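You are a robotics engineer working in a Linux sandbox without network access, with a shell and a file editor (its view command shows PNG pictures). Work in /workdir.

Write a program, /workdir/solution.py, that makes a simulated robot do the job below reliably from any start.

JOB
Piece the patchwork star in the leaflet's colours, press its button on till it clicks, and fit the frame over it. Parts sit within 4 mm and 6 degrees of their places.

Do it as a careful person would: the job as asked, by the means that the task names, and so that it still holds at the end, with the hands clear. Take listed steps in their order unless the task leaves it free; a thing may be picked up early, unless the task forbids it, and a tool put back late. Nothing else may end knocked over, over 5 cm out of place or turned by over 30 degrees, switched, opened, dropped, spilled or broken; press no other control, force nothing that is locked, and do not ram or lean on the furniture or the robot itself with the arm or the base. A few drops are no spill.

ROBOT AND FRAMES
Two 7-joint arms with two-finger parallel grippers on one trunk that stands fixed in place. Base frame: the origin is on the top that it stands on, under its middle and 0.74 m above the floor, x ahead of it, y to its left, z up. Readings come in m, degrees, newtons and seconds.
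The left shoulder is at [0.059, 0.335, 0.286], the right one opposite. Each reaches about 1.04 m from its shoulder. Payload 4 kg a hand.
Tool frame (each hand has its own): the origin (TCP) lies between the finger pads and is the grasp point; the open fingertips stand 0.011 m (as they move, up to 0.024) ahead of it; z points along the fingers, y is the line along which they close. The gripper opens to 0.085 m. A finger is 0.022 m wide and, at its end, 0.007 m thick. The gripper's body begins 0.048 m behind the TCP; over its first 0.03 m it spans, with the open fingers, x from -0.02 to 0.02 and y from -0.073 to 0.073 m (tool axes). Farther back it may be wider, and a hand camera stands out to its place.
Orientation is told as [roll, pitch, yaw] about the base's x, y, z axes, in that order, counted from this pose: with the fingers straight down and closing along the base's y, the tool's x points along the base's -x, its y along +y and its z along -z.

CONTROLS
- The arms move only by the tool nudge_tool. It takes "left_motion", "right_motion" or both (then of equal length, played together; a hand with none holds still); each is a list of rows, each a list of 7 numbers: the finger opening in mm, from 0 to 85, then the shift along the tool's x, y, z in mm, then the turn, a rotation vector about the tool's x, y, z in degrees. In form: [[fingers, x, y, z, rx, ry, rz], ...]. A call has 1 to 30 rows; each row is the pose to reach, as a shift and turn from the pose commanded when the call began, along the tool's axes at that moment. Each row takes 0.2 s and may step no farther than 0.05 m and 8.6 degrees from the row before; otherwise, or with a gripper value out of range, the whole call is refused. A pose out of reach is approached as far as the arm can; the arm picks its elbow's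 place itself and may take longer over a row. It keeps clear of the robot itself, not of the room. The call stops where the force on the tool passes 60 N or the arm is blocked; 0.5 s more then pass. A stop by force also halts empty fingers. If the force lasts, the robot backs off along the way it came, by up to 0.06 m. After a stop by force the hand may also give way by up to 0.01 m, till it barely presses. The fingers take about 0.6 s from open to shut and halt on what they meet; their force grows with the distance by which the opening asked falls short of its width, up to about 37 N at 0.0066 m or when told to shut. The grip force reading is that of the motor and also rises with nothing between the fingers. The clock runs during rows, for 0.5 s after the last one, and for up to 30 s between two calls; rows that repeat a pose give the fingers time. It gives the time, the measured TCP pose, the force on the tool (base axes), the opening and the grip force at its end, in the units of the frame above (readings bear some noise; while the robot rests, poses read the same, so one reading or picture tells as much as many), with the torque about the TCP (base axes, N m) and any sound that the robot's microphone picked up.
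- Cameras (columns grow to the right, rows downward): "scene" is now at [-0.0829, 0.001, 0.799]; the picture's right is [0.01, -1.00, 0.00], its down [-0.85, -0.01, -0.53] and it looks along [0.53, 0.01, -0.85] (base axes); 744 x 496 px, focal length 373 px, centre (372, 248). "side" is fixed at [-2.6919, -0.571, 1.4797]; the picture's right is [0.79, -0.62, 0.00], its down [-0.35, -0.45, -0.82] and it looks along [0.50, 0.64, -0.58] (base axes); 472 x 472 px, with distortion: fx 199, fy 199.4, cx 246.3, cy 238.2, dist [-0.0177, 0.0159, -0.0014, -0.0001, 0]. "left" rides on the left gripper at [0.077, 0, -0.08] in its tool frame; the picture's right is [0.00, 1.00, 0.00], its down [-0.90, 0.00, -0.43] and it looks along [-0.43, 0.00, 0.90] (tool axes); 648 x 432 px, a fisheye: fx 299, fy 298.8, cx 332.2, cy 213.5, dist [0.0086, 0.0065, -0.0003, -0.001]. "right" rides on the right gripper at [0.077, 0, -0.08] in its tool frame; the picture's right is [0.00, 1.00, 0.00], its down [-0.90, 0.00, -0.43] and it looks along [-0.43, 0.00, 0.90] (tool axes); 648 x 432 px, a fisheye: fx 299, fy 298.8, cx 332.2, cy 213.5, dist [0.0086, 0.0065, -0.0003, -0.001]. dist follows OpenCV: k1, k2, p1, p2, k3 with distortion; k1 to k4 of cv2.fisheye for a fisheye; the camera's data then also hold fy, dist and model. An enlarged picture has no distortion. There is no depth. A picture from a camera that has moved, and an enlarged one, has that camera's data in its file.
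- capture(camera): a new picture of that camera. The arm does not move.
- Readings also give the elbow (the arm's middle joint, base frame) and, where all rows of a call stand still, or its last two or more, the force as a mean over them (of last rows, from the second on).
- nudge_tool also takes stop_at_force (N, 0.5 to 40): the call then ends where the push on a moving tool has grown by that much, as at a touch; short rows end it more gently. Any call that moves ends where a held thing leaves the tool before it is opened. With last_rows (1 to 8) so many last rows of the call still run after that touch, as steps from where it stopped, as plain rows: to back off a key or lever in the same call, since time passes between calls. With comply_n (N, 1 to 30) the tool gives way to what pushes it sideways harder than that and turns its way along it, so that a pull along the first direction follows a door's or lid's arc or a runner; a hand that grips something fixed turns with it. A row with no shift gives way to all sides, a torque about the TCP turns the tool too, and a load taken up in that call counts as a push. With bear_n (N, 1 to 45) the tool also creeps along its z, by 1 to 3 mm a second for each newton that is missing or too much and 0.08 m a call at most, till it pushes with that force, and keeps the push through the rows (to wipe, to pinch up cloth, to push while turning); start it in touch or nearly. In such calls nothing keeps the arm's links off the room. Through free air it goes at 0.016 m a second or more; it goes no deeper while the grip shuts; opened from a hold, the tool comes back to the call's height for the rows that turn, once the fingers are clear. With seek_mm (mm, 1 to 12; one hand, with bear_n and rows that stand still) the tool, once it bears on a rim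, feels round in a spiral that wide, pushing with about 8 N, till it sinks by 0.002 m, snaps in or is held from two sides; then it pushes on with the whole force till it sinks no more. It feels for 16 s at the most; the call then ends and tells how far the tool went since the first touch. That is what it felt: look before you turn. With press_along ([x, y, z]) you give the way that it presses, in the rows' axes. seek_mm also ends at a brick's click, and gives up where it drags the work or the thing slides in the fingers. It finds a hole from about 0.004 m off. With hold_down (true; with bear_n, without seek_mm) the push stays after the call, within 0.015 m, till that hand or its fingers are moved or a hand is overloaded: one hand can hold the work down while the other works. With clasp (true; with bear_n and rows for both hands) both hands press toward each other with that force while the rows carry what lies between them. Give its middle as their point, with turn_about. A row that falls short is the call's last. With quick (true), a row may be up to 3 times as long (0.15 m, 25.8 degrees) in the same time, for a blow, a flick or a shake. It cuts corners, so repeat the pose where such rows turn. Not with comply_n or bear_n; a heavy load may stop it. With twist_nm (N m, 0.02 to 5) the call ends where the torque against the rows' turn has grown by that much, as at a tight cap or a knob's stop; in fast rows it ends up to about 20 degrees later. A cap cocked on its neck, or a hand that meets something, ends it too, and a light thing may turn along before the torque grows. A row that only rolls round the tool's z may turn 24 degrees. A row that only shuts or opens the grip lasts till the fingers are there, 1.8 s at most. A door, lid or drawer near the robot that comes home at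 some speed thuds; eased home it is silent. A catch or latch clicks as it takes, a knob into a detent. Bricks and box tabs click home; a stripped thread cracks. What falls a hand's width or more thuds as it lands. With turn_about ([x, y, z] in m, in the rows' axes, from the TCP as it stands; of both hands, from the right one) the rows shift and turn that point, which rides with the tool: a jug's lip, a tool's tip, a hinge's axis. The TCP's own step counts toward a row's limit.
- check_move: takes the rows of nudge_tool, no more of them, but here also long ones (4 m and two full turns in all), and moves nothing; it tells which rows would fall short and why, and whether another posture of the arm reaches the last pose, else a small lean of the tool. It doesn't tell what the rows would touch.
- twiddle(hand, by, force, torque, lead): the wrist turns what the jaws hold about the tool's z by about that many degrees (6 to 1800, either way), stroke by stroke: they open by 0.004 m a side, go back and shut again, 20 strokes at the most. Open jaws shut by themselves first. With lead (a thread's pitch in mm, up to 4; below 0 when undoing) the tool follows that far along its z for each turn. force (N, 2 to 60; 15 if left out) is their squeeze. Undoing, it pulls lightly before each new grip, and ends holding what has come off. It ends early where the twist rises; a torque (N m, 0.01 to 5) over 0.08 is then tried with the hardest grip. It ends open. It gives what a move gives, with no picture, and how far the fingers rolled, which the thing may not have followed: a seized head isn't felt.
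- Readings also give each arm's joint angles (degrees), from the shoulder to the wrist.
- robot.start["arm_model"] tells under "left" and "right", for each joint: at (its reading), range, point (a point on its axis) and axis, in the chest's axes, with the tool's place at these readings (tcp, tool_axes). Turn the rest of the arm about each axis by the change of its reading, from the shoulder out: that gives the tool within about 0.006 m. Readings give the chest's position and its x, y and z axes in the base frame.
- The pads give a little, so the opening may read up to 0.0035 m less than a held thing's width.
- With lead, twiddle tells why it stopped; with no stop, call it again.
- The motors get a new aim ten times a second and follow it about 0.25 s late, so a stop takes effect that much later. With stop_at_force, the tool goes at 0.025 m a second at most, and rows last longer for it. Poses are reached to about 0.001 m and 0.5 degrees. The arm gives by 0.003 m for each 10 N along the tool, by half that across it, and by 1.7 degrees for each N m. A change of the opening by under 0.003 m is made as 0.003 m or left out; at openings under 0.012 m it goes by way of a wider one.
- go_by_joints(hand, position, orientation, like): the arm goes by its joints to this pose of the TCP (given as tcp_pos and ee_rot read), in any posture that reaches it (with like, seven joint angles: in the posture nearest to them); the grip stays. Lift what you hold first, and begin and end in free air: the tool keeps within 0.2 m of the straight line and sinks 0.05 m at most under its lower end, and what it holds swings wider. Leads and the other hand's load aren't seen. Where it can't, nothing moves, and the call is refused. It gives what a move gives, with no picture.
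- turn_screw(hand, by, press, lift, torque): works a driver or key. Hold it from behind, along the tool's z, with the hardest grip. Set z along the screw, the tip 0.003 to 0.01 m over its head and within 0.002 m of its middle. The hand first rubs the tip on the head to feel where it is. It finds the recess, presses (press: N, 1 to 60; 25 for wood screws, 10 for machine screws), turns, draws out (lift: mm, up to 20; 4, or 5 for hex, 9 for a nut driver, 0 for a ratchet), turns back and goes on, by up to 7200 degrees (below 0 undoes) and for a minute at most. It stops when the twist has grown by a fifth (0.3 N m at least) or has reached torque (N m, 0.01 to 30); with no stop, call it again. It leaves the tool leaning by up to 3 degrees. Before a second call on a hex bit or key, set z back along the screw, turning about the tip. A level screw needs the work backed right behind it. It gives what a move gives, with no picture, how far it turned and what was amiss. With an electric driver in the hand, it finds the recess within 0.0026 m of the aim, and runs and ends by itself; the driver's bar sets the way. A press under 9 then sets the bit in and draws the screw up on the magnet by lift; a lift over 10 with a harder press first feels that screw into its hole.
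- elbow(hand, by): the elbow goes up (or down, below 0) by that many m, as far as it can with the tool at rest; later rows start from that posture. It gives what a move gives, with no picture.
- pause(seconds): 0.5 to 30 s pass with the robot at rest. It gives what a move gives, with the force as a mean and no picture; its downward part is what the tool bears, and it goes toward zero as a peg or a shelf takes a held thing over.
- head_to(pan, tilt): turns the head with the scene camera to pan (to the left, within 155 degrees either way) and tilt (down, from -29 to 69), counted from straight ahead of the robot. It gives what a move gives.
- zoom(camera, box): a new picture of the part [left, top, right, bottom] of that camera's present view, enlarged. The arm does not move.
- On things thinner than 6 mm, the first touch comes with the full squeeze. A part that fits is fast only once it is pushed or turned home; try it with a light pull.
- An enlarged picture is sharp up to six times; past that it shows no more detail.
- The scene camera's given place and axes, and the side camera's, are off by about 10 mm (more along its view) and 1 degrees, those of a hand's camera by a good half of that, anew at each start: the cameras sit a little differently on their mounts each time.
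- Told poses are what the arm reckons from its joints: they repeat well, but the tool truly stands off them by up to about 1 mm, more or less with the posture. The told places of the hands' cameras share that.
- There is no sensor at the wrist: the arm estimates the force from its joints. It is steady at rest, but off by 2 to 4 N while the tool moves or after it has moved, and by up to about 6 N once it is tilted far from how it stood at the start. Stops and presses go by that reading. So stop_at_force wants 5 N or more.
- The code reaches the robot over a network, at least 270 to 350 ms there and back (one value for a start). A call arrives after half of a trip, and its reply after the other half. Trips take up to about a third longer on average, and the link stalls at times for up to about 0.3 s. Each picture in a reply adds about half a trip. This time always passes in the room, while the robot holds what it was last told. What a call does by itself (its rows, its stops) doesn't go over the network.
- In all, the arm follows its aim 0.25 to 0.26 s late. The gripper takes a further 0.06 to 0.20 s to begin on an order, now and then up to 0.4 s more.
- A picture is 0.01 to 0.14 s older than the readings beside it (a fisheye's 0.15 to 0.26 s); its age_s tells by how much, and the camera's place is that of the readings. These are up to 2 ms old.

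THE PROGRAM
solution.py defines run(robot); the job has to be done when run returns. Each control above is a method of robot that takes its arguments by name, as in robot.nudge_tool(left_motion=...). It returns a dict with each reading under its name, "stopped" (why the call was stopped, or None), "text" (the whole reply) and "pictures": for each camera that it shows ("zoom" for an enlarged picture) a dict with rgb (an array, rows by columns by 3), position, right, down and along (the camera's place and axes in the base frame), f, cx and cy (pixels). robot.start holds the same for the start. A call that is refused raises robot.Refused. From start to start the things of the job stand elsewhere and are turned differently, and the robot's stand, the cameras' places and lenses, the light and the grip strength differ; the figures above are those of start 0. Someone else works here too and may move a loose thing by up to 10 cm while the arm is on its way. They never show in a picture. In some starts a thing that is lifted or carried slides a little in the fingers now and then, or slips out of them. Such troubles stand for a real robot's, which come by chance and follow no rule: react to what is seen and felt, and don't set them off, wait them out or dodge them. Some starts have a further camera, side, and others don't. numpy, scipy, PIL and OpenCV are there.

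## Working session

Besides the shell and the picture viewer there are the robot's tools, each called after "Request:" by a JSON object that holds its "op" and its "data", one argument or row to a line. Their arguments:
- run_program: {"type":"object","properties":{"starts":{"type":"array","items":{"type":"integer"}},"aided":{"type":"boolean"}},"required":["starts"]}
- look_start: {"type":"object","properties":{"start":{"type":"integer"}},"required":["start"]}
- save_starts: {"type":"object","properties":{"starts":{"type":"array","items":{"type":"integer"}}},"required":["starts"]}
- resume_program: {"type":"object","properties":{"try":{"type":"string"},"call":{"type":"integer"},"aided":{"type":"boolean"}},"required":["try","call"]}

Start 0 reads:
time: 0.0
left_tcp_pos: [0.4145, 0.2012, 0.3111]
left_ee_rot: [-0.1, 0.0, 0.1]
left_force: [0.0, 0.0, 0.0]
left_moment: [0.0, 0.0, 0.0]
left_finger_gap: 0.0852
left_grasp_force: 0.0
left_joint angles: [-10.6, 13.2, -37.9, 93.8, 8.3, 75.8, 151.3]
left_elbow: [0.15, 0.3539, 0.696]
right_tcp_pos: [0.4993, -0.3352, 0.2443]
right_ee_rot: [0.1, -0.1, 0.0]
right_force: [0.0, 0.0, 0.0]
right_moment: [0.0, 0.0, 0.0]
right_finger_gap: 0.0852
right_grasp_force: 0.1
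right_joint angles: [-30.6, 27.4, -44.7, 91.3, 20.2, 69.5, 162.0]
right_elbow: [0.2201, -0.433, 0.6611]
chest position: [0.0, -0.0, 0.2858]
chest axes: [[1.0, 0.0, 0.0], [0.0, 1.0, 0.0], [0.0, 0.0, 1.0]]
head pan, tilt: [0.7, 57.9]
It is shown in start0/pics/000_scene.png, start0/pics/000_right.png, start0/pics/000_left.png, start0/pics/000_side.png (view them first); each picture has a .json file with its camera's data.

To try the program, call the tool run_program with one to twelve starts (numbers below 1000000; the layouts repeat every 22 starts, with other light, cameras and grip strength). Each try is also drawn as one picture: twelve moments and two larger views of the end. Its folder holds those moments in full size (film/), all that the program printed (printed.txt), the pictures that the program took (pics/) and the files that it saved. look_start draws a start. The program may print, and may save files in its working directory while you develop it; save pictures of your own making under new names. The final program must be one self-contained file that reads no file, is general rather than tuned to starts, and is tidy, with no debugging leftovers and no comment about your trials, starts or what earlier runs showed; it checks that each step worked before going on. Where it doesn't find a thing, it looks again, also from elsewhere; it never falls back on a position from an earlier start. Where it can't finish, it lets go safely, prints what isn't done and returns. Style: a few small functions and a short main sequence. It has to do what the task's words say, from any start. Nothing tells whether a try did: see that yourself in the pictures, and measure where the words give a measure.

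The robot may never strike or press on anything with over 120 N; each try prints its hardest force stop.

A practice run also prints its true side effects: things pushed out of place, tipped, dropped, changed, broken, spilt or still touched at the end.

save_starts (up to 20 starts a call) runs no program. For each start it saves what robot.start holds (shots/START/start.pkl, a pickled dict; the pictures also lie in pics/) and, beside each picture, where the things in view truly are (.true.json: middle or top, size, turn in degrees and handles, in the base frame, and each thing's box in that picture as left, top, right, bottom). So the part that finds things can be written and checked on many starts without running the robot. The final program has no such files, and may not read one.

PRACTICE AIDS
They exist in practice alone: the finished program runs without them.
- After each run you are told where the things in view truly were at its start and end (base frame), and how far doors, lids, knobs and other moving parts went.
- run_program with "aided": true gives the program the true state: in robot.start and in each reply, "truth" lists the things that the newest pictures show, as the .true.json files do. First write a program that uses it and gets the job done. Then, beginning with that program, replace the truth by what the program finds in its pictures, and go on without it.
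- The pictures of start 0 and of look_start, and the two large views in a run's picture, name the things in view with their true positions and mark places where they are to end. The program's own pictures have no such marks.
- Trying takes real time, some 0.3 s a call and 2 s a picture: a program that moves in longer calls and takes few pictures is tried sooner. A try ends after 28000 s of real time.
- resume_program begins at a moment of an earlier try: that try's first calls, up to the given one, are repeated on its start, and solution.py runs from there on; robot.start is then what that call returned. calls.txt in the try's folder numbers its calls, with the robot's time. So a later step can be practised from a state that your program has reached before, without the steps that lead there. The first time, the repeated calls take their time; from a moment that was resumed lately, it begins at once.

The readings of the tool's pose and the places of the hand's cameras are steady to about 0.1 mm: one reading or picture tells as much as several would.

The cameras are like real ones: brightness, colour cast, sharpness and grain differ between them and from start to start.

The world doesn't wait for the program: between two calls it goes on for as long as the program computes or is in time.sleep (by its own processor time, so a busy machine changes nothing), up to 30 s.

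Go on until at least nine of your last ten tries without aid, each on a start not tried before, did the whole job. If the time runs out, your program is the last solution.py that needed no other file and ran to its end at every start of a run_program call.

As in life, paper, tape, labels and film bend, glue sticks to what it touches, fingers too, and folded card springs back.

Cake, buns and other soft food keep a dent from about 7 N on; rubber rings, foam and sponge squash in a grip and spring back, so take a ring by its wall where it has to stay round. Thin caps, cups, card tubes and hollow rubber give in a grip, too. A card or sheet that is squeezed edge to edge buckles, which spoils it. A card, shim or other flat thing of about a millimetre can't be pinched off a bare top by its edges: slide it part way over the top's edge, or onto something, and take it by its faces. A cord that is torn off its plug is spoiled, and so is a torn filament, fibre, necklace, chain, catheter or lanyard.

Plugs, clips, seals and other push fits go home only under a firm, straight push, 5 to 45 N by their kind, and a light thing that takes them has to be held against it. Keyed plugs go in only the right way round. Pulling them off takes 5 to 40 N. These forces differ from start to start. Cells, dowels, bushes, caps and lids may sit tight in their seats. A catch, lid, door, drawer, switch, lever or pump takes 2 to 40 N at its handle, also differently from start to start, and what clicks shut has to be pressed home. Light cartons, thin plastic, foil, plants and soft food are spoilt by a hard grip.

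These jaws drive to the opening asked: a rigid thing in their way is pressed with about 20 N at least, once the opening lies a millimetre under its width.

```bash
cd /workdir; ls -laR . | head -50; cat start0/pics/*.json | head -100; nproc; free -g
```

```text
.:
total 16
drwxr-xr-x  4 agent agent 4096 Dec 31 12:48 .
drwxr-xr-x 22 root  root  4096 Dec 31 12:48 ..
drwxr-xr-x  2 agent agent 4096 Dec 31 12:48 pics
drwxr-xr-x  3 agent agent 4096 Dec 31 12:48 start0

./pics:
total 8
drwxr-xr-x 2 agent agent 4096 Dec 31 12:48 .
drwxr-xr-x 4 agent agent 4096 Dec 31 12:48 ..

./start0:
total 12
drwxr-xr-x 3 agent agent 4096 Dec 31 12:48 .
drwxr-xr-x 4 agent agent 4096 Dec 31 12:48 ..
drwxr-xr-x 2 agent agent 4096 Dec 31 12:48 pics

./start0/pics:
total 1716
drwxr-xr-x 2 agent agent   4096 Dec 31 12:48 .
drwxr-xr-x 3 agent agent   4096 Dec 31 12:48 ..
-rw-r--r-- 1 agent agent    270 Jan  1  1970 000_left.json
-rw-r--r-- 1 agent agent 447189 Jan  1  1970 000_left.png
-rw-r--r-- 1 agent agent    270 Jan  1  1970 000_right.json
-rw-r--r-- 1 agent agent 370348 Jan  1  1970 000_right.png
-rw-r--r-- 1 agent agent    196 Jan  1  1970 000_scene.json
-rw-r--r-- 1 agent agent 599898 Jan  1  1970 000_scene.png
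-rw-r--r-- 1 agent agent    278 Jan  1  1970 000_side.json
-rw-r--r-- 1 agent agent 306563 Jan  1  1970 000_side.png
{"position": [0.3374, 0.2016, 0.3909], "right": [-0.001, 1.0, -0.0001], "down": [0.9025, 0.001, 0.4308], "along": [0.4308, 0.0003, -0.9025], "f": 299.0, "cx": 332.2, "cy": 213.5, "fy": 298.8, "dist": [0.0086, 0.0065, -0.0003, -0.001], "model": "fisheye", "age_s": 0.199}{"position": [0.4226, -0.335, 0.3244], "right": [0.001, 1.0, 0.0019], "down": [0.9021, -0.0018, 0.4315], "along": [0.4315, 0.0013, -0.9021], "f": 299.0, "cx": 332.2, "cy": 213.5, "fy": 298.8, "dist": [0.0086, 0.0065, -0.0003, -0.001], "model": "fisheye", "age_s": 0.242}{"position": [-0.0829, 0.001, 0.799], "right": [0.0124, -0.9999, 0.0], "down": [-0.847, -0.0105, -0.5314], "along": [0.5314, 0.0066, -0.8471], "f": 373.3, "cx": 372.0, "cy": 248.0, "age_s": 0.025}{"position": [-2.6919, -0.571, 1.4797], "right": [0.7877, -0.616, 0.0], "down": [-0.3549, -0.4538, -0.8174], "along": [0.5036, 0.6439, -0.5761], "f": 199.0, "cx": 246.3, "cy": 238.2, "fy": 199.4, "dist": [-0.0177, 0.0159, -0.0014, -0.0001, 0], "model": "radial", "age_s": 0.075}2
               total        used        free      shared  buff/cache   available
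Mem:               3           0           3           0           0           3
Swap:              0           0           0
```

View /workdir/start0/pics/000_scene.png

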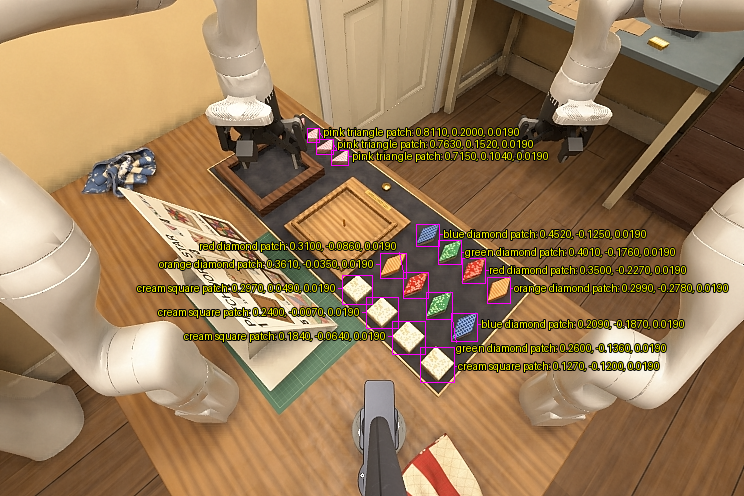

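View /workdir/start0/pics/000_right.png

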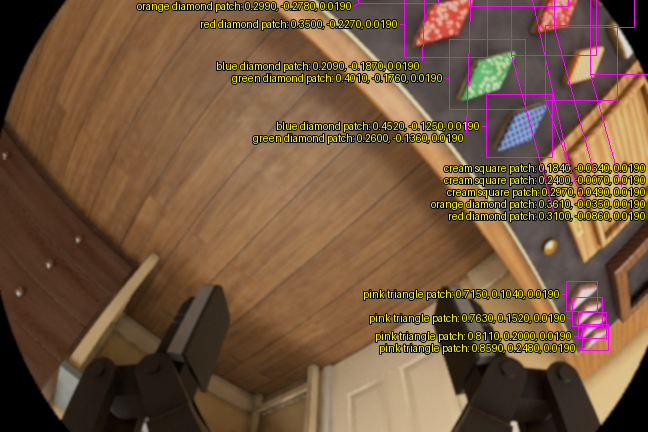

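View /workdir/start0/pics/000_left.png

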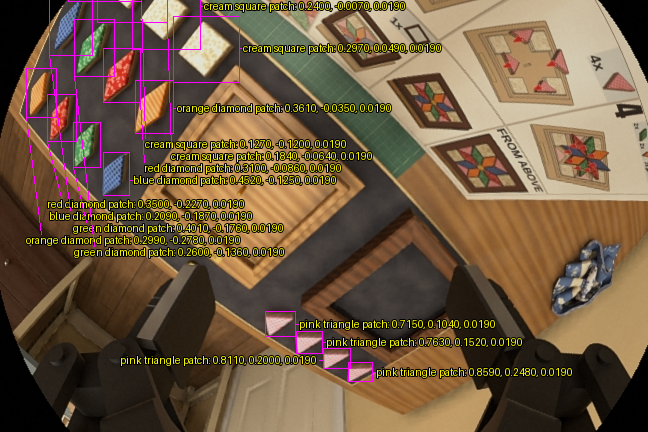

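View /workdir/start0/pics/000_side.png

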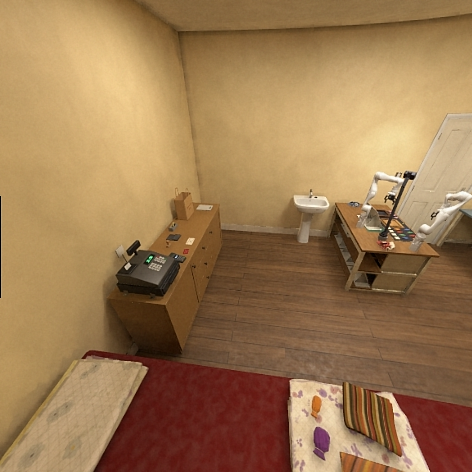

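Request:
{"op": "save_starts", "data": {
  "starts": [0,1,2,3,4,5,6,7,8,9,10,11,12,13,14,15,16,17,18,19]
}}

```text
shots/0: start.pkl, pics/000_scene.true.json, pics/000_right.true.json, pics/000_left.true.json, pics/000_side.true.json
shots/1: start.pkl, pics/000_scene.true.json, pics/000_right.true.json, pics/000_left.true.json, pics/000_side.true.json
shots/2: start.pkl, pics/000_scene.true.json, pics/000_right.true.json, pics/000_left.true.json, pics/000_side.true.json
shots/3: start.pkl, pics/000_scene.true.json, pics/000_right.true.json, pics/000_left.true.json, pics/000_side.true.json
shots/4: start.pkl, pics/000_scene.true.json, pics/000_right.true.json, pics/000_left.true.json, pics/000_side.true.json
shots/5: start.pkl, pics/000_scene.true.json, pics/000_right.true.json, pics/000_left.true.json, pics/000_side.true.json
shots/6: start.pkl, pics/000_scene.true.json, pics/000_right.true.json, pics/000_left.true.json, pics/000_side.true.json
shots/7: start.pkl, pics/000_scene.true.json, pics/000_right.true.json, pics/000_left.true.json, pics/000_side.true.json
shots/8: start.pkl, pics/000_scene.true.json, pics/000_right.true.json, pics/000_left.true.json, pics/000_side.true.json
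shots/9: start.pkl, pics/000_scene.true.json, pics/000_right.true.json, pics/000_left.true.json, pics/000_side.true.json
shots/10: start.pkl, pics/000_scene.true.json, pics/000_right.true.json, pics/000_left.true.json, pics/000_side.true.json
shots/11: start.pkl, pics/000_scene.true.json, pics/000_right.true.json, pics/000_left.true.json, pics/000_side.true.json
shots/12: start.pkl, pics/000_scene.true.json, pics/000_right.true.json, pics/000_left.true.json, pics/000_side.true.json
shots/13: start.pkl, pics/000_scene.true.json, pics/000_right.true.json, pics/000_left.true.json, pics/000_side.true.json
shots/14: start.pkl, pics/000_scene.true.json, pics/000_right.true.json, pics/000_left.true.json, pics/000_side.true.json
shots/15: start.pkl, pics/000_scene.true.json, pics/000_right.true.json, pics/000_left.true.json, pics/000_side.true.json
shots/16: start.pkl, pics/000_scene.true.json, pics/000_right.true.json, pics/000_left.true.json, pics/000_side.true.json
start 17: the simulator could not run this start; take another
shots/18: start.pkl, pics/000_scene.true.json, pics/000_right.true.json, pics/000_left.true.json, pics/000_side.true.json
shots/19: start.pkl, pics/000_scene.true.json, pics/000_right.true.json, pics/000_left.true.json, pics/000_side.true.json
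```

Request:
{"op": "look_start", "data": {
  "start": 1
}}

```text
time: 0.0
left_tcp_pos: [0.4788, 0.2573, 0.2577]
left_ee_rot: [0.1, -0.1, -0.1]
left_force: [0.0, 0.0, 0.0]
left_moment: [0.0, 0.0, 0.0]
left_finger_gap: 0.0853
left_grasp_force: 0.0
left_joint angles: [-29.0, 29.9, -60.0, 92.2, 26.8, 73.6, 144.7]
left_elbow: [0.2351, 0.437, 0.653]
right_tcp_pos: [0.499, -0.336, 0.2581]
right_ee_rot: [-0.2, -0.1, 0.0]
right_force: [0.0, 0.0, 0.0]
right_moment: [0.0, 0.0, 0.0]
right_finger_gap: 0.0853
right_grasp_force: 0.1
right_joint angles: [-40.1, 34.3, -65.1, 89.5, 31.9, 76.7, 151.4]
right_elbow: [0.2319, -0.4868, 0.6369]
chest position: [0.0001, -0.0001, 0.2857]
chest axes: [[1.0, 0.0, 0.0], [0.0, 1.0, 0.0], [0.0, 0.0, 1.0]]
head pan, tilt: [0.9, 58.8]
pictures: runs/002_start1/pics/000_scene.png, runs/002_start1/pics/000_right.png, runs/002_start1/pics/000_left.png, runs/002_start1/pics/000_side.png
```

```bash
cd /workdir; ls shots/0 shots/0/pics; cat shots/0/pics/000_scene.true.json; echo; python3 -c "
import pickle
d=pickle.load(open('shots/0/start.pkl','rb'))
for k,v in d.items():
    if k=='pictures':
        for c,p in v.items(): print(c,{a:(b.shape if a=='rgb' else b) for a,b in p.items()})
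    else: print(k,repr(v))
"; python3 -c "import cv2,scipy,numpy,sys;print(cv2.__version__,scipy.__version__,numpy.__version__,sys.version)"; pip list 2>/dev/null
```

```text
shots/0:
pics
start.pkl

shots/0/pics:
000_left.json
000_left.png
000_left.true.json
000_right.json
000_right.png
000_right.true.json
000_scene.json
000_scene.png
000_scene.true.json
000_side.json
000_side.png
000_side.true.json
{"time_s": 0.0, "things": [{"name": "cream square patch", "centre": [0.127, -0.12, 0.019], "size": [0.049, 0.049, 0.02], "yaw": 45.0, "tilt": 0, "foot_top_z": [0.009, 0.029], "box": [420, 347, 454, 382]}, {"name": "cream square patch", "centre": [0.184, -0.064, 0.019], "size": [0.049, 0.049, 0.02], "yaw": 45.0, "tilt": 0, "foot_top_z": [0.009, 0.029], "box": [392, 321, 425, 354]}, {"name": "cream square patch", "centre": [0.24, -0.007, 0.019], "size": [0.049, 0.049, 0.02], "yaw": 45.0, "tilt": 0, "foot_top_z": [0.009, 0.029], "box": [366, 297, 398, 328]}, {"name": "cream square patch", "centre": [0.297, 0.049, 0.019], "size": [0.049, 0.049, 0.02], "yaw": 45.0, "tilt": 0, "foot_top_z": [0.009, 0.029], "box": [342, 275, 372, 304]}, {"name": "pink triangle patch", "centre": [0.715, 0.104, 0.019], "size": [0.034, 0.064, 0.02], "yaw": 45.0, "tilt": 0, "foot_top_z": [0.009, 0.029], "box": [331, 150, 348, 165]}, {"name": "pink triangle patch", "centre": [0.763, 0.152, 0.019], "size": [0.034, 0.064, 0.02], "yaw": 45.0, "tilt": 0, "foot_top_z": [0.009, 0.029], "box": [316, 139, 333, 154]}, {"name": "pink triangle patch", "centre": [0.811, 0.2, 0.019], "size": [0.034, 0.064, 0.02], "yaw": 45.0, "tilt": 0, "foot_top_z": [0.009, 0.029], "box": [307, 128, 319, 142]}, {"name": "pink triangle patch", "centre": [0.859, 0.248, 0.019], "size": [0.034, 0.064, 0.02], "yaw": 45.0, "tilt": 0, "foot_top_z":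 [0.009, 0.029]}, {"name": "red diamond patch", "centre": [0.35, -0.227, 0.019], "size": [0.084, 0.037, 0.02], "yaw": 135.0, "tilt": 0, "foot_top_z": [0.009, 0.029], "box": [462, 258, 485, 283]}, {"name": "blue diamond patch", "centre": [0.209, -0.187, 0.019], "size": [0.084, 0.037, 0.02], "yaw": 135.0, "tilt": 0, "foot_top_z": [0.009, 0.029], "box": [451, 313, 477, 341]}, {"name": "orange diamond patch", "centre": [0.361, -0.035, 0.019], "size": [0.084, 0.037, 0.02], "yaw": 135.0, "tilt": 0, "foot_top_z": [0.009, 0.029], "box": [380, 253, 406, 278]}, {"name": "green diamond patch", "centre": [0.401, -0.176, 0.019], "size": [0.084, 0.037, 0.02], "yaw": 135.0, "tilt": 0, "foot_top_z": [0.009, 0.029], "box": [438, 240, 461, 264]}, {"name": "red diamond patch", "centre": [0.31, -0.086, 0.019], "size": [0.084, 0.037, 0.02], "yaw": 135.0, "tilt": 0, "foot_top_z": [0.009, 0.029], "box": [403, 272, 428, 298]}, {"name": "blue diamond patch", "centre": [0.452, -0.125, 0.019], "size": [0.084, 0.037, 0.02], "yaw": 135.0, "tilt": 0, "foot_top_z": [0.009, 0.029], "box": [416, 224, 439, 246]}, {"name": "orange diamond patch", "centre": [0.299, -0.278, 0.019], "size": [0.084, 0.037, 0.02], "yaw": 135.0, "tilt": 0, "foot_top_z": [0.009, 0.029], "box": [487, 277, 510, 303]}, {"name": "green diamond patch", "centre": [0.26, -0.136, 0.019], "size": [0.084, 0.037, 0.02], "yaw": 135.0, "tilt": 0, "foot_top_z": [0.009, 0.029], "box": [426, 292, 452, 319]}]}
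stopped None
text 'time: 0.0\nleft_tcp_pos: [0.4145, 0.2012, 0.3111]\nleft_ee_rot: [-0.1, 0.0, 0.1]\nleft_force: [0.0, 0.0, 0.0]\nleft_moment: [0.0, 0.0, 0.0]\nleft_finger_gap: 0.0852\nleft_grasp_force: 0.0\nleft_joint angles: [-10.6, 13.2, -37.9, 93.8, 8.3, 75.8, 151.3]\nleft_elbow: [0.15, 0.3539, 0.696]\nright_tcp_pos: [0.4993, -0.3352, 0.2443]\nright_ee_rot: [0.1, -0.1, 0.0]\nright_force: [0.0, 0.0, 0.0]\nright_moment: [0.0, 0.0, 0.0]\nright_finger_gap: 0.0852\nright_grasp_force: 0.1\nright_joint angles: [-30.6, 27.4, -44.7, 91.3, 20.2, 69.5, 162.0]\nright_elbow: [0.2201, -0.433, 0.6611]\nchest position: [0.0, -0.0, 0.2858]\nchest axes: [[1.0, 0.0, 0.0], [0.0, 1.0, 0.0], [0.0, 0.0, 1.0]]\nhead pan, tilt: [0.7, 57.9]'
time 0.0
left_tcp_pos [0.4145, 0.2012, 0.3111]
left_ee_rot [-0.1, 0.0, 0.1]
left_force [0.0, 0.0, 0.0]
left_moment [0.0, 0.0, 0.0]
left_finger_gap 0.0852
left_grasp_force 0.0
left_joint angles [-10.6, 13.2, -37.9, 93.8, 8.3, 75.8, 151.3]
left_elbow [0.15, 0.3539, 0.696]
right_tcp_pos [0.4993, -0.3352, 0.2443]
right_ee_rot [0.1, -0.1, 0.0]
right_force [0.0, 0.0, 0.0]
right_moment [0.0, 0.0, 0.0]
right_finger_gap 0.0852
right_grasp_force 0.1
right_joint angles [-30.6, 27.4, -44.7, 91.3, 20.2, 69.5, 162.0]
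right_elbow [0.2201, -0.433, 0.6611]
chest position [0.0, -0.0, 0.2858]
chest axes [[1.0, 0.0, 0.0], [0.0, 1.0, 0.0], [0.0, 0.0, 1.0]]
head pan, tilt [0.7, 57.9]
scene {'position': array([-0.0829,  0.001 ,  0.799 ]), 'right': array([ 0.0124, -0.9999,  0.    ]), 'down': array([-0.847 , -0.0105, -0.5314]), 'along': array([ 0.5314,  0.0066, -0.8471]), 'f': 373.3, 'cx': 372.0, 'cy': 248.0, 'age_s': 0.025, 'rgb': (496, 744, 3)}
right {'position': array([ 0.4226, -0.335 ,  0.3244]), 'right': array([0.001 , 1.    , 0.0019]), 'down': array([ 0.9021, -0.0018,  0.4315]), 'along': array([ 0.4315,  0.0013, -0.9021]), 'f': 299.0, 'cx': 332.2, 'cy': 213.5, 'fy': 298.8, 'dist': array([ 0.0086,  0.0065, -0.0003, -0.001 ]), 'model': 'fisheye', 'age_s': 0.242, 'rgb': (432, 648, 3)}
left {'position': array([0.3374, 0.2016, 0.3909]), 'right': array([-1.e-03,  1.e+00, -1.e-04]), 'down': array([0.9025, 0.001 , 0.4308]), 'along': array([ 4.308e-01,  3.000e-04, -9.025e-01]), 'f': 299.0, 'cx': 332.2, 'cy': 213.5, 'fy': 298.8, 'dist': array([ 0.0086,  0.0065, -0.0003, -0.001 ]), 'model': 'fisheye', 'age_s': 0.199, 'rgb': (432, 648, 3)}
side {'position': array([-2.6919, -0.571 ,  1.4797]), 'right': array([ 0.7877, -0.616 ,  0.    ]), 'down': array([-0.3549, -0.4538, -0.8174]), 'along': array([ 0.5036,  0.6439, -0.5761]), 'f': 199.0, 'cx': 246.3, 'cy': 238.2, 'fy': 199.4, 'dist': array([-0.0177,  0.0159, -0.0014, -0.0001,  0.    ]), 'model': 'radial', 'age_s': 0.075, 'rgb': (472, 472, 3)}
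arm_model {'left': {'at': [-10.62, 13.22, -37.94, 93.75, 8.29, 75.82, 151.29], 'range': [[-175.0, 175.0], [-126.0, 126.0], [-175.0, 175.0], [2.0, 145.0], [-175.0, 175.0], [-117.0, 117.0], [-175.0, 175.0]], 'point': [[0.06, 0.33, -0.1283], [0.059, 0.3353, 0.0], [0.1051, 0.3504, 0.2048], [0.1496, 0.3536, 0.4105], [0.3242, 0.2512, 0.3606], [0.4143, 0.2018, 0.3348], [0.4144, 0.2014, 0.1673]], 'axis': [[0.0, 0.0, -1.0], [-0.1842, 0.9829, 0.0], [0.2249, 0.0421, 0.9735], [0.443, 0.8854, -0.1407], [0.8513, -0.4646, -0.2438], [0.4789, 0.8779, -0.0008], [0.0007, -0.0013, -1.0]], 'slides': [False, False, False, False, False, False, False], 'tcp': [0.4145, 0.2012, 0.0253], 'tool_axes': [[-1.0, -0.0018, -0.0007], [-0.0018, 1.0, -0.0013], [0.0007, -0.0013, -1.0]]}, 'right': {'at': [-30.63, 27.43, -44.72, 91.33, 20.2, 69.54, 161.99], 'range': [[-175.0, 175.0], [-126.0, 126.0], [-175.0, 175.0], [2.0, 145.0], [-175.0, 175.0], [-117.0, 117.0], [-175.0, 175.0]], 'point': [[0.06, -0.33, -0.1283], [0.0573, -0.3346, 0.0], [0.1374, -0.3895, 0.1868], [0.2197, -0.4329, 0.3756], [0.4044, -0.3666, 0.3051], [0.4988, -0.3358, 0.2683], [0.499, -0.3355, 0.1008]], 'axis': [[0.0, 0.0, 1.0], [0.5094, 0.8605, 0.0], [-0.3964, 0.2347, -0.8876], [-0.1754, 0.9296, 0.3241], [-0.8917, -0.2895, 0.3479], [-0.3087, 0.9512, 0.0004], [-0.0015, -0.0009, 1.0]], 'slides': [False, False, False, False, False, False, False], 'tcp': [0.4992, -0.3354, -0.0412], 'tool_axes': [[-1.0, 0.0005, -0.0015], [0.0005, 1.0, 0.0009], [0.0015, 0.0009, -1.0]]}}
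4.12.0 1.16.1 2.3.5 3.13.15 (main, Aug  5 2026, 12:25:43) [GCC 15.3.0]
```

Request:
{"op": "save_starts", "data": {
  "starts": [20,21,22,23,24,25,26,27,28,29,30,31,32,33,34,35,36,37,38,39]
}}

```text
shots/20: start.pkl, pics/000_scene.true.json, pics/000_right.true.json, pics/000_left.true.json, pics/000_side.true.json
shots/21: start.pkl, pics/000_scene.true.json, pics/000_right.true.json, pics/000_left.true.json, pics/000_side.true.json
shots/22: start.pkl, pics/000_scene.true.json, pics/000_right.true.json, pics/000_left.true.json, pics/000_side.true.json
shots/23: start.pkl, pics/000_scene.true.json, pics/000_right.true.json, pics/000_left.true.json, pics/000_side.true.json
shots/24: start.pkl, pics/000_scene.true.json, pics/000_right.true.json, pics/000_left.true.json, pics/000_side.true.json
shots/25: start.pkl, pics/000_scene.true.json, pics/000_right.true.json, pics/000_left.true.json, pics/000_side.true.json
shots/26: start.pkl, pics/000_scene.true.json, pics/000_right.true.json, pics/000_left.true.json, pics/000_side.true.json
shots/27: start.pkl, pics/000_scene.true.json, pics/000_right.true.json, pics/000_left.true.json, pics/000_side.true.json
shots/28: start.pkl, pics/000_scene.true.json, pics/000_right.true.json, pics/000_left.true.json, pics/000_side.true.json
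shots/29: start.pkl, pics/000_scene.true.json, pics/000_right.true.json, pics/000_left.true.json, pics/000_side.true.json
shots/30: start.pkl, pics/000_scene.true.json, pics/000_right.true.json, pics/000_left.true.json, pics/000_side.true.json
shots/31: start.pkl, pics/000_scene.true.json, pics/000_right.true.json, pics/000_left.true.json, pics/000_side.true.json
shots/32: start.pkl, pics/000_scene.true.json, pics/000_right.true.json, pics/000_left.true.json, pics/000_side.true.json
shots/33: start.pkl, pics/000_scene.true.json, pics/000_right.true.json, pics/000_left.true.json, pics/000_side.true.json
shots/34: start.pkl, pics/000_scene.true.json, pics/000_right.true.json, pics/000_left.true.json, pics/000_side.true.json
shots/35: start.pkl, pics/000_scene.true.json, pics/000_right.true.json, pics/000_left.true.json, pics/000_side.true.json
start 36: the simulator could not run this start; take another
start 37: the simulator could not run this start; take another
shots/38: start.pkl, pics/000_scene.true.json, pics/000_right.true.json, pics/000_left.true.json, pics/000_side.true.json
shots/39: start.pkl, pics/000_scene.true.json, pics/000_right.true.json, pics/000_left.true.json, pics/000_side.true.json
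```

```bash
cd /workdir; mkdir -p dev tmp; cat > dev/mont.py <<'E'
import pickle,cv2,numpy as np,os,json
def load(s): return pickle.load(open(f'shots/{s}/start.pkl','rb'))
ss=[s for s in range(40) if os.path.exists(f'shots/{s}/start.pkl')]
for k in range(0,24,6):
    ims=[]
    for s in ([x if x!=17 else 39 for x in range(24)])[k:k+6]:
        im=load(s)['pictures']['scene']['rgb'][:,:,::-1].copy()
        cv2.putText(im,str(s),(10,30),0,1,(0,255,255),2); ims.append(im)
    cv2.imwrite(f'tmp/m{k//6}.png',np.vstack([np.hstack(ims[i:i+2]) for i in (0,2,4)]))
for s in ss:
    d=load(s)
    th={}
    for c in d['pictures']:
        for t in json.load(open(f'shots/{s}/pics/000_{c}.true.json'))['things']:
            th[(t['name'],tuple(t.get('centre',t.get('top',[]))))]=t
    names=sorted(set(k[0] for k in th))
    print(s,len(th),list(d['pictures']),names, sorted(set((t['yaw']) for t in th.values())), set(tuple(t['size']) for t in th.values()), set(tuple(t['foot_top_z']) for t in th.values()))
E
python3 dev/mont.py
```

```text
0 16 ['scene', 'right', 'left', 'side'] ['blue diamond patch', 'cream square patch', 'green diamond patch', 'orange diamond patch', 'pink triangle patch', 'red diamond patch'] [45.0, 135.0] {(0.049, 0.049, 0.02), (0.034, 0.064, 0.02), (0.084, 0.037, 0.02)} {(0.009, 0.029)}
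1 16 ['scene', 'right', 'left', 'side'] ['blue diamond patch', 'cream square patch', 'green diamond patch', 'orange diamond patch', 'pink triangle patch', 'red diamond patch'] [45.0, 135.0] {(0.049, 0.049, 0.02), (0.034, 0.064, 0.02), (0.084, 0.037, 0.02)} {(0.009, 0.029)}
2 16 ['scene', 'right', 'left', 'side'] ['blue diamond patch', 'cream square patch', 'green diamond patch', 'orange diamond patch', 'pink triangle patch', 'red diamond patch'] [90.0, 180.0] {(0.049, 0.049, 0.02), (0.034, 0.064, 0.02), (0.084, 0.037, 0.02)} {(0.009, 0.029)}
3 16 ['scene', 'right', 'left', 'side'] ['blue diamond patch', 'cream square patch', 'green diamond patch', 'orange diamond patch', 'pink triangle patch', 'red diamond patch'] [45.0, 135.0] {(0.049, 0.049, 0.02), (0.034, 0.064, 0.02), (0.084, 0.037, 0.02)} {(0.009, 0.029)}
4 16 ['scene', 'right', 'left', 'side'] ['blue diamond patch', 'cream square patch', 'green diamond patch', 'orange diamond patch', 'pink triangle patch', 'red diamond patch'] [45.0, 135.0] {(0.049, 0.049, 0.02), (0.034, 0.064, 0.02), (0.084, 0.037, 0.02)} {(0.009, 0.029)}
5 16 ['scene', 'right', 'left', 'side'] ['blue diamond patch', 'cream square patch', 'green diamond patch', 'orange diamond patch', 'pink triangle patch', 'red diamond patch'] [45.0, 135.0] {(0.049, 0.049, 0.02), (0.034, 0.064, 0.02), (0.084, 0.037, 0.02)} {(0.009, 0.029)}
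6 16 ['scene', 'right', 'left', 'side'] ['blue diamond patch', 'cream square patch', 'green diamond patch', 'orange diamond patch', 'pink triangle patch', 'red diamond patch'] [45.0, 135.0] {(0.049, 0.049, 0.02), (0.034, 0.064, 0.02), (0.084, 0.037, 0.02)} {(0.009, 0.029)}
7 16 ['scene', 'right', 'left', 'side'] ['blue diamond patch', 'cream square patch', 'green diamond patch', 'orange diamond patch', 'pink triangle patch', 'red diamond patch'] [45.0, 135.0] {(0.049, 0.049, 0.02), (0.034, 0.064, 0.02), (0.084, 0.037, 0.02)} {(0.009, 0.029)}
8 16 ['scene', 'right', 'left', 'side'] ['blue diamond patch', 'cream square patch', 'green diamond patch', 'orange diamond patch', 'pink triangle patch', 'red diamond patch'] [90.0, 180.0] {(0.049, 0.049, 0.02), (0.034, 0.064, 0.02), (0.084, 0.037, 0.02)} {(0.009, 0.029)}
9 16 ['scene', 'right', 'left', 'side'] ['blue diamond patch', 'cream square patch', 'green diamond patch', 'orange diamond patch', 'pink triangle patch', 'red diamond patch'] [45.0, 135.0] {(0.049, 0.049, 0.02), (0.034, 0.064, 0.02), (0.084, 0.037, 0.02)} {(0.009, 0.029)}
10 16 ['scene', 'right', 'left', 'side'] ['blue diamond patch', 'cream square patch', 'green diamond patch', 'orange diamond patch', 'pink triangle patch', 'red diamond patch'] [45.0, 135.0] {(0.049, 0.049, 0.02), (0.034, 0.064, 0.02), (0.084, 0.037, 0.02)} {(0.009, 0.029)}
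11 16 ['scene', 'right', 'left', 'side'] ['blue diamond patch', 'cream square patch', 'green diamond patch', 'orange diamond patch', 'pink triangle patch', 'red diamond patch'] [45.0, 135.0] {(0.049, 0.049, 0.02), (0.034, 0.064, 0.02), (0.084, 0.037, 0.02)} {(0.009, 0.029)}
12 16 ['scene', 'right', 'left', 'side'] ['blue diamond patch', 'cream square patch', 'green diamond patch', 'orange diamond patch', 'pink triangle patch', 'red diamond patch'] [45.0, 135.0] {(0.049, 0.049, 0.02), (0.034, 0.064, 0.02), (0.084, 0.037, 0.02)} {(0.009, 0.029)}
13 16 ['scene', 'right', 'left', 'side'] ['blue diamond patch', 'cream square patch', 'green diamond patch', 'orange diamond patch', 'pink triangle patch', 'red diamond patch'] [45.0, 135.0] {(0.049, 0.049, 0.02), (0.034, 0.064, 0.02), (0.084, 0.037, 0.02)} {(0.009, 0.029)}
14 16 ['scene', 'right', 'left', 'side'] ['blue diamond patch', 'cream square patch', 'green diamond patch', 'orange diamond patch', 'pink triangle patch', 'red diamond patch'] [45.0, 135.0] {(0.049, 0.049, 0.02), (0.034, 0.064, 0.02), (0.084, 0.037, 0.02)} {(0.009, 0.029)}
15 16 ['scene', 'right', 'left', 'side'] ['blue diamond patch', 'cream square patch', 'green diamond patch', 'orange diamond patch', 'pink triangle patch', 'red diamond patch'] [45.0, 135.0] {(0.049, 0.049, 0.02), (0.034, 0.064, 0.02), (0.084, 0.037, 0.02)} {(0.009, 0.029)}
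16 16 ['scene', 'right', 'left', 'side'] ['blue diamond patch', 'cream square patch', 'green diamond patch', 'orange diamond patch', 'pink triangle patch', 'red diamond patch'] [45.0, 135.0] {(0.049, 0.049, 0.02), (0.034, 0.064, 0.02), (0.084, 0.037, 0.02)} {(0.009, 0.029)}
18 16 ['scene', 'right', 'left', 'side'] ['blue diamond patch', 'cream square patch', 'green diamond patch', 'orange diamond patch', 'pink triangle patch', 'red diamond patch'] [45.0, 135.0] {(0.049, 0.049, 0.02), (0.034, 0.064, 0.02), (0.084, 0.037, 0.02)} {(0.009, 0.029)}
19 16 ['scene', 'right', 'left', 'side'] ['blue diamond patch', 'cream square patch', 'green diamond patch', 'orange diamond patch', 'pink triangle patch', 'red diamond patch'] [90.0, 180.0] {(0.049, 0.049, 0.02), (0.034, 0.064, 0.02), (0.084, 0.037, 0.02)} {(0.009, 0.029)}
20 16 ['scene', 'right', 'left', 'side'] ['blue diamond patch', 'cream square patch', 'green diamond patch', 'orange diamond patch', 'pink triangle patch', 'red diamond patch'] [45.0, 135.0] {(0.049, 0.049, 0.02), (0.034, 0.064, 0.02), (0.084, 0.037, 0.02)} {(0.009, 0.029)}
21 16 ['scene', 'right', 'left', 'side'] ['blue diamond patch', 'cream square patch', 'green diamond patch', 'orange diamond patch', 'pink triangle patch', 'red diamond patch'] [45.0, 135.0] {(0.049, 0.049, 0.02), (0.034, 0.064, 0.02), (0.084, 0.037, 0.02)} {(0.009, 0.029)}
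22 16 ['scene', 'right', 'left', 'side'] ['blue diamond patch', 'cream square patch', 'green diamond patch', 'orange diamond patch', 'pink triangle patch', 'red diamond patch'] [45.0, 135.0] {(0.049, 0.049, 0.02), (0.034, 0.064, 0.02), (0.084, 0.037, 0.02)} {(0.009, 0.029)}
23 16 ['scene', 'right', 'left', 'side'] ['blue diamond patch', 'cream square patch', 'green diamond patch', 'orange diamond patch', 'pink triangle patch', 'red diamond patch'] [45.0, 135.0] {(0.049, 0.049, 0.02), (0.034, 0.064, 0.02), (0.084, 0.037, 0.02)} {(0.009, 0.029)}
24 16 ['scene', 'right', 'left', 'side'] ['blue diamond patch', 'cream square patch', 'green diamond patch', 'orange diamond patch', 'pink triangle patch', 'red diamond patch'] [90.0, 180.0] {(0.049, 0.049, 0.02), (0.034, 0.064, 0.02), (0.084, 0.037, 0.02)} {(0.009, 0.029)}
25 16 ['scene', 'right', 'left', 'side'] ['blue diamond patch', 'cream square patch', 'green diamond patch', 'orange diamond patch', 'pink triangle patch', 'red diamond patch'] [45.0, 135.0] {(0.049, 0.049, 0.02), (0.034, 0.064, 0.02), (0.084, 0.037, 0.02)} {(0.009, 0.029)}
26 16 ['scene', 'right', 'left', 'side'] ['blue diamond patch', 'cream square patch', 'green diamond patch', 'orange diamond patch', 'pink triangle patch', 'red diamond patch'] [45.0, 135.0] {(0.049, 0.049, 0.02), (0.034, 0.064, 0.02), (0.084, 0.037, 0.02)} {(0.009, 0.029)}
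27 16 ['scene', 'right', 'left', 'side'] ['blue diamond patch', 'cream square patch', 'green diamond patch', 'orange diamond patch', 'pink triangle patch', 'red diamond patch'] [45.0, 135.0] {(0.049, 0.049, 0.02), (0.034, 0.064, 0.02), (0.084, 0.037, 0.02)} {(0.009, 0.029)}
28 16 ['scene', 'right', 'left', 'side'] ['blue diamond patch', 'cream square patch', 'green diamond patch', 'orange diamond patch', 'pink triangle patch', 'red diamond patch'] [45.0, 135.0] {(0.049, 0.049, 0.02), (0.034, 0.064, 0.02), (0.084, 0.037, 0.02)} {(0.009, 0.029)}
29 16 ['scene', 'right', 'left', 'side'] ['blue diamond patch', 'cream square patch', 'green diamond patch', 'orange diamond patch', 'pink triangle patch', 'red diamond patch'] [45.0, 135.0] {(0.049, 0.049, 0.02), (0.034, 0.064, 0.02), (0.084, 0.037, 0.02)} {(0.009, 0.029)}
30 16 ['scene', 'right', 'left', 'side'] ['blue diamond patch', 'cream square patch', 'green diamond patch', 'orange diamond patch', 'pink triangle patch', 'red diamond patch'] [90.0, 180.0] {(0.049, 0.049, 0.02), (0.034, 0.064, 0.02), (0.084, 0.037, 0.02)} {(0.009, 0.029)}
31 16 ['scene', 'right', 'left', 'side'] ['blue diamond patch', 'cream square patch', 'green diamond patch', 'orange diamond patch', 'pink triangle patch', 'red diamond patch'] [45.0, 135.0] {(0.049, 0.049, 0.02), (0.034, 0.064, 0.02), (0.084, 0.037, 0.02)} {(0.009, 0.029)}
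32 16 ['scene', 'right', 'left', 'side'] ['blue diamond patch', 'cream square patch', 'green diamond patch', 'orange diamond patch', 'pink triangle patch', 'red diamond patch'] [45.0, 135.0] {(0.049, 0.049, 0.02), (0.034, 0.064, 0.02), (0.084, 0.037, 0.02)} {(0.009, 0.029)}
33 16 ['scene', 'right', 'left', 'side'] ['blue diamond patch', 'cream square patch', 'green diamond patch', 'orange diamond patch', 'pink triangle patch', 'red diamond patch'] [45.0, 135.0] {(0.049, 0.049, 0.02), (0.034, 0.064, 0.02), (0.084, 0.037, 0.02)} {(0.009, 0.029)}
34 16 ['scene', 'right', 'left', 'side'] ['blue diamond patch', 'cream square patch', 'green diamond patch', 'orange diamond patch', 'pink triangle patch', 'red diamond patch'] [45.0, 135.0] {(0.049, 0.049, 0.02), (0.034, 0.064, 0.02), (0.084, 0.037, 0.02)} {(0.009, 0.029)}
35 16 ['scene', 'right', 'left', 'side'] ['blue diamond patch', 'cream square patch', 'green diamond patch', 'orange diamond patch', 'pink triangle patch', 'red diamond patch'] [45.0, 135.0] {(0.049, 0.049, 0.02), (0.034, 0.064, 0.02), (0.084, 0.037, 0.02)} {(0.009, 0.029)}
38 16 ['scene', 'right', 'left', 'side'] ['blue diamond patch', 'cream square patch', 'green diamond patch', 'orange diamond patch', 'pink triangle patch', 'red diamond patch'] [45.0, 135.0] {(0.049, 0.049, 0.02), (0.034, 0.064, 0.02), (0.084, 0.037, 0.02)} {(0.009, 0.029)}
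39 16 ['scene', 'right', 'left', 'side'] ['blue diamond patch', 'cream square patch', 'green diamond patch', 'orange diamond patch', 'pink triangle patch', 'red diamond patch'] [45.0, 135.0] {(0.049, 0.049, 0.02), (0.034, 0.064, 0.02), (0.084, 0.037, 0.02)} {(0.009, 0.029)}
```

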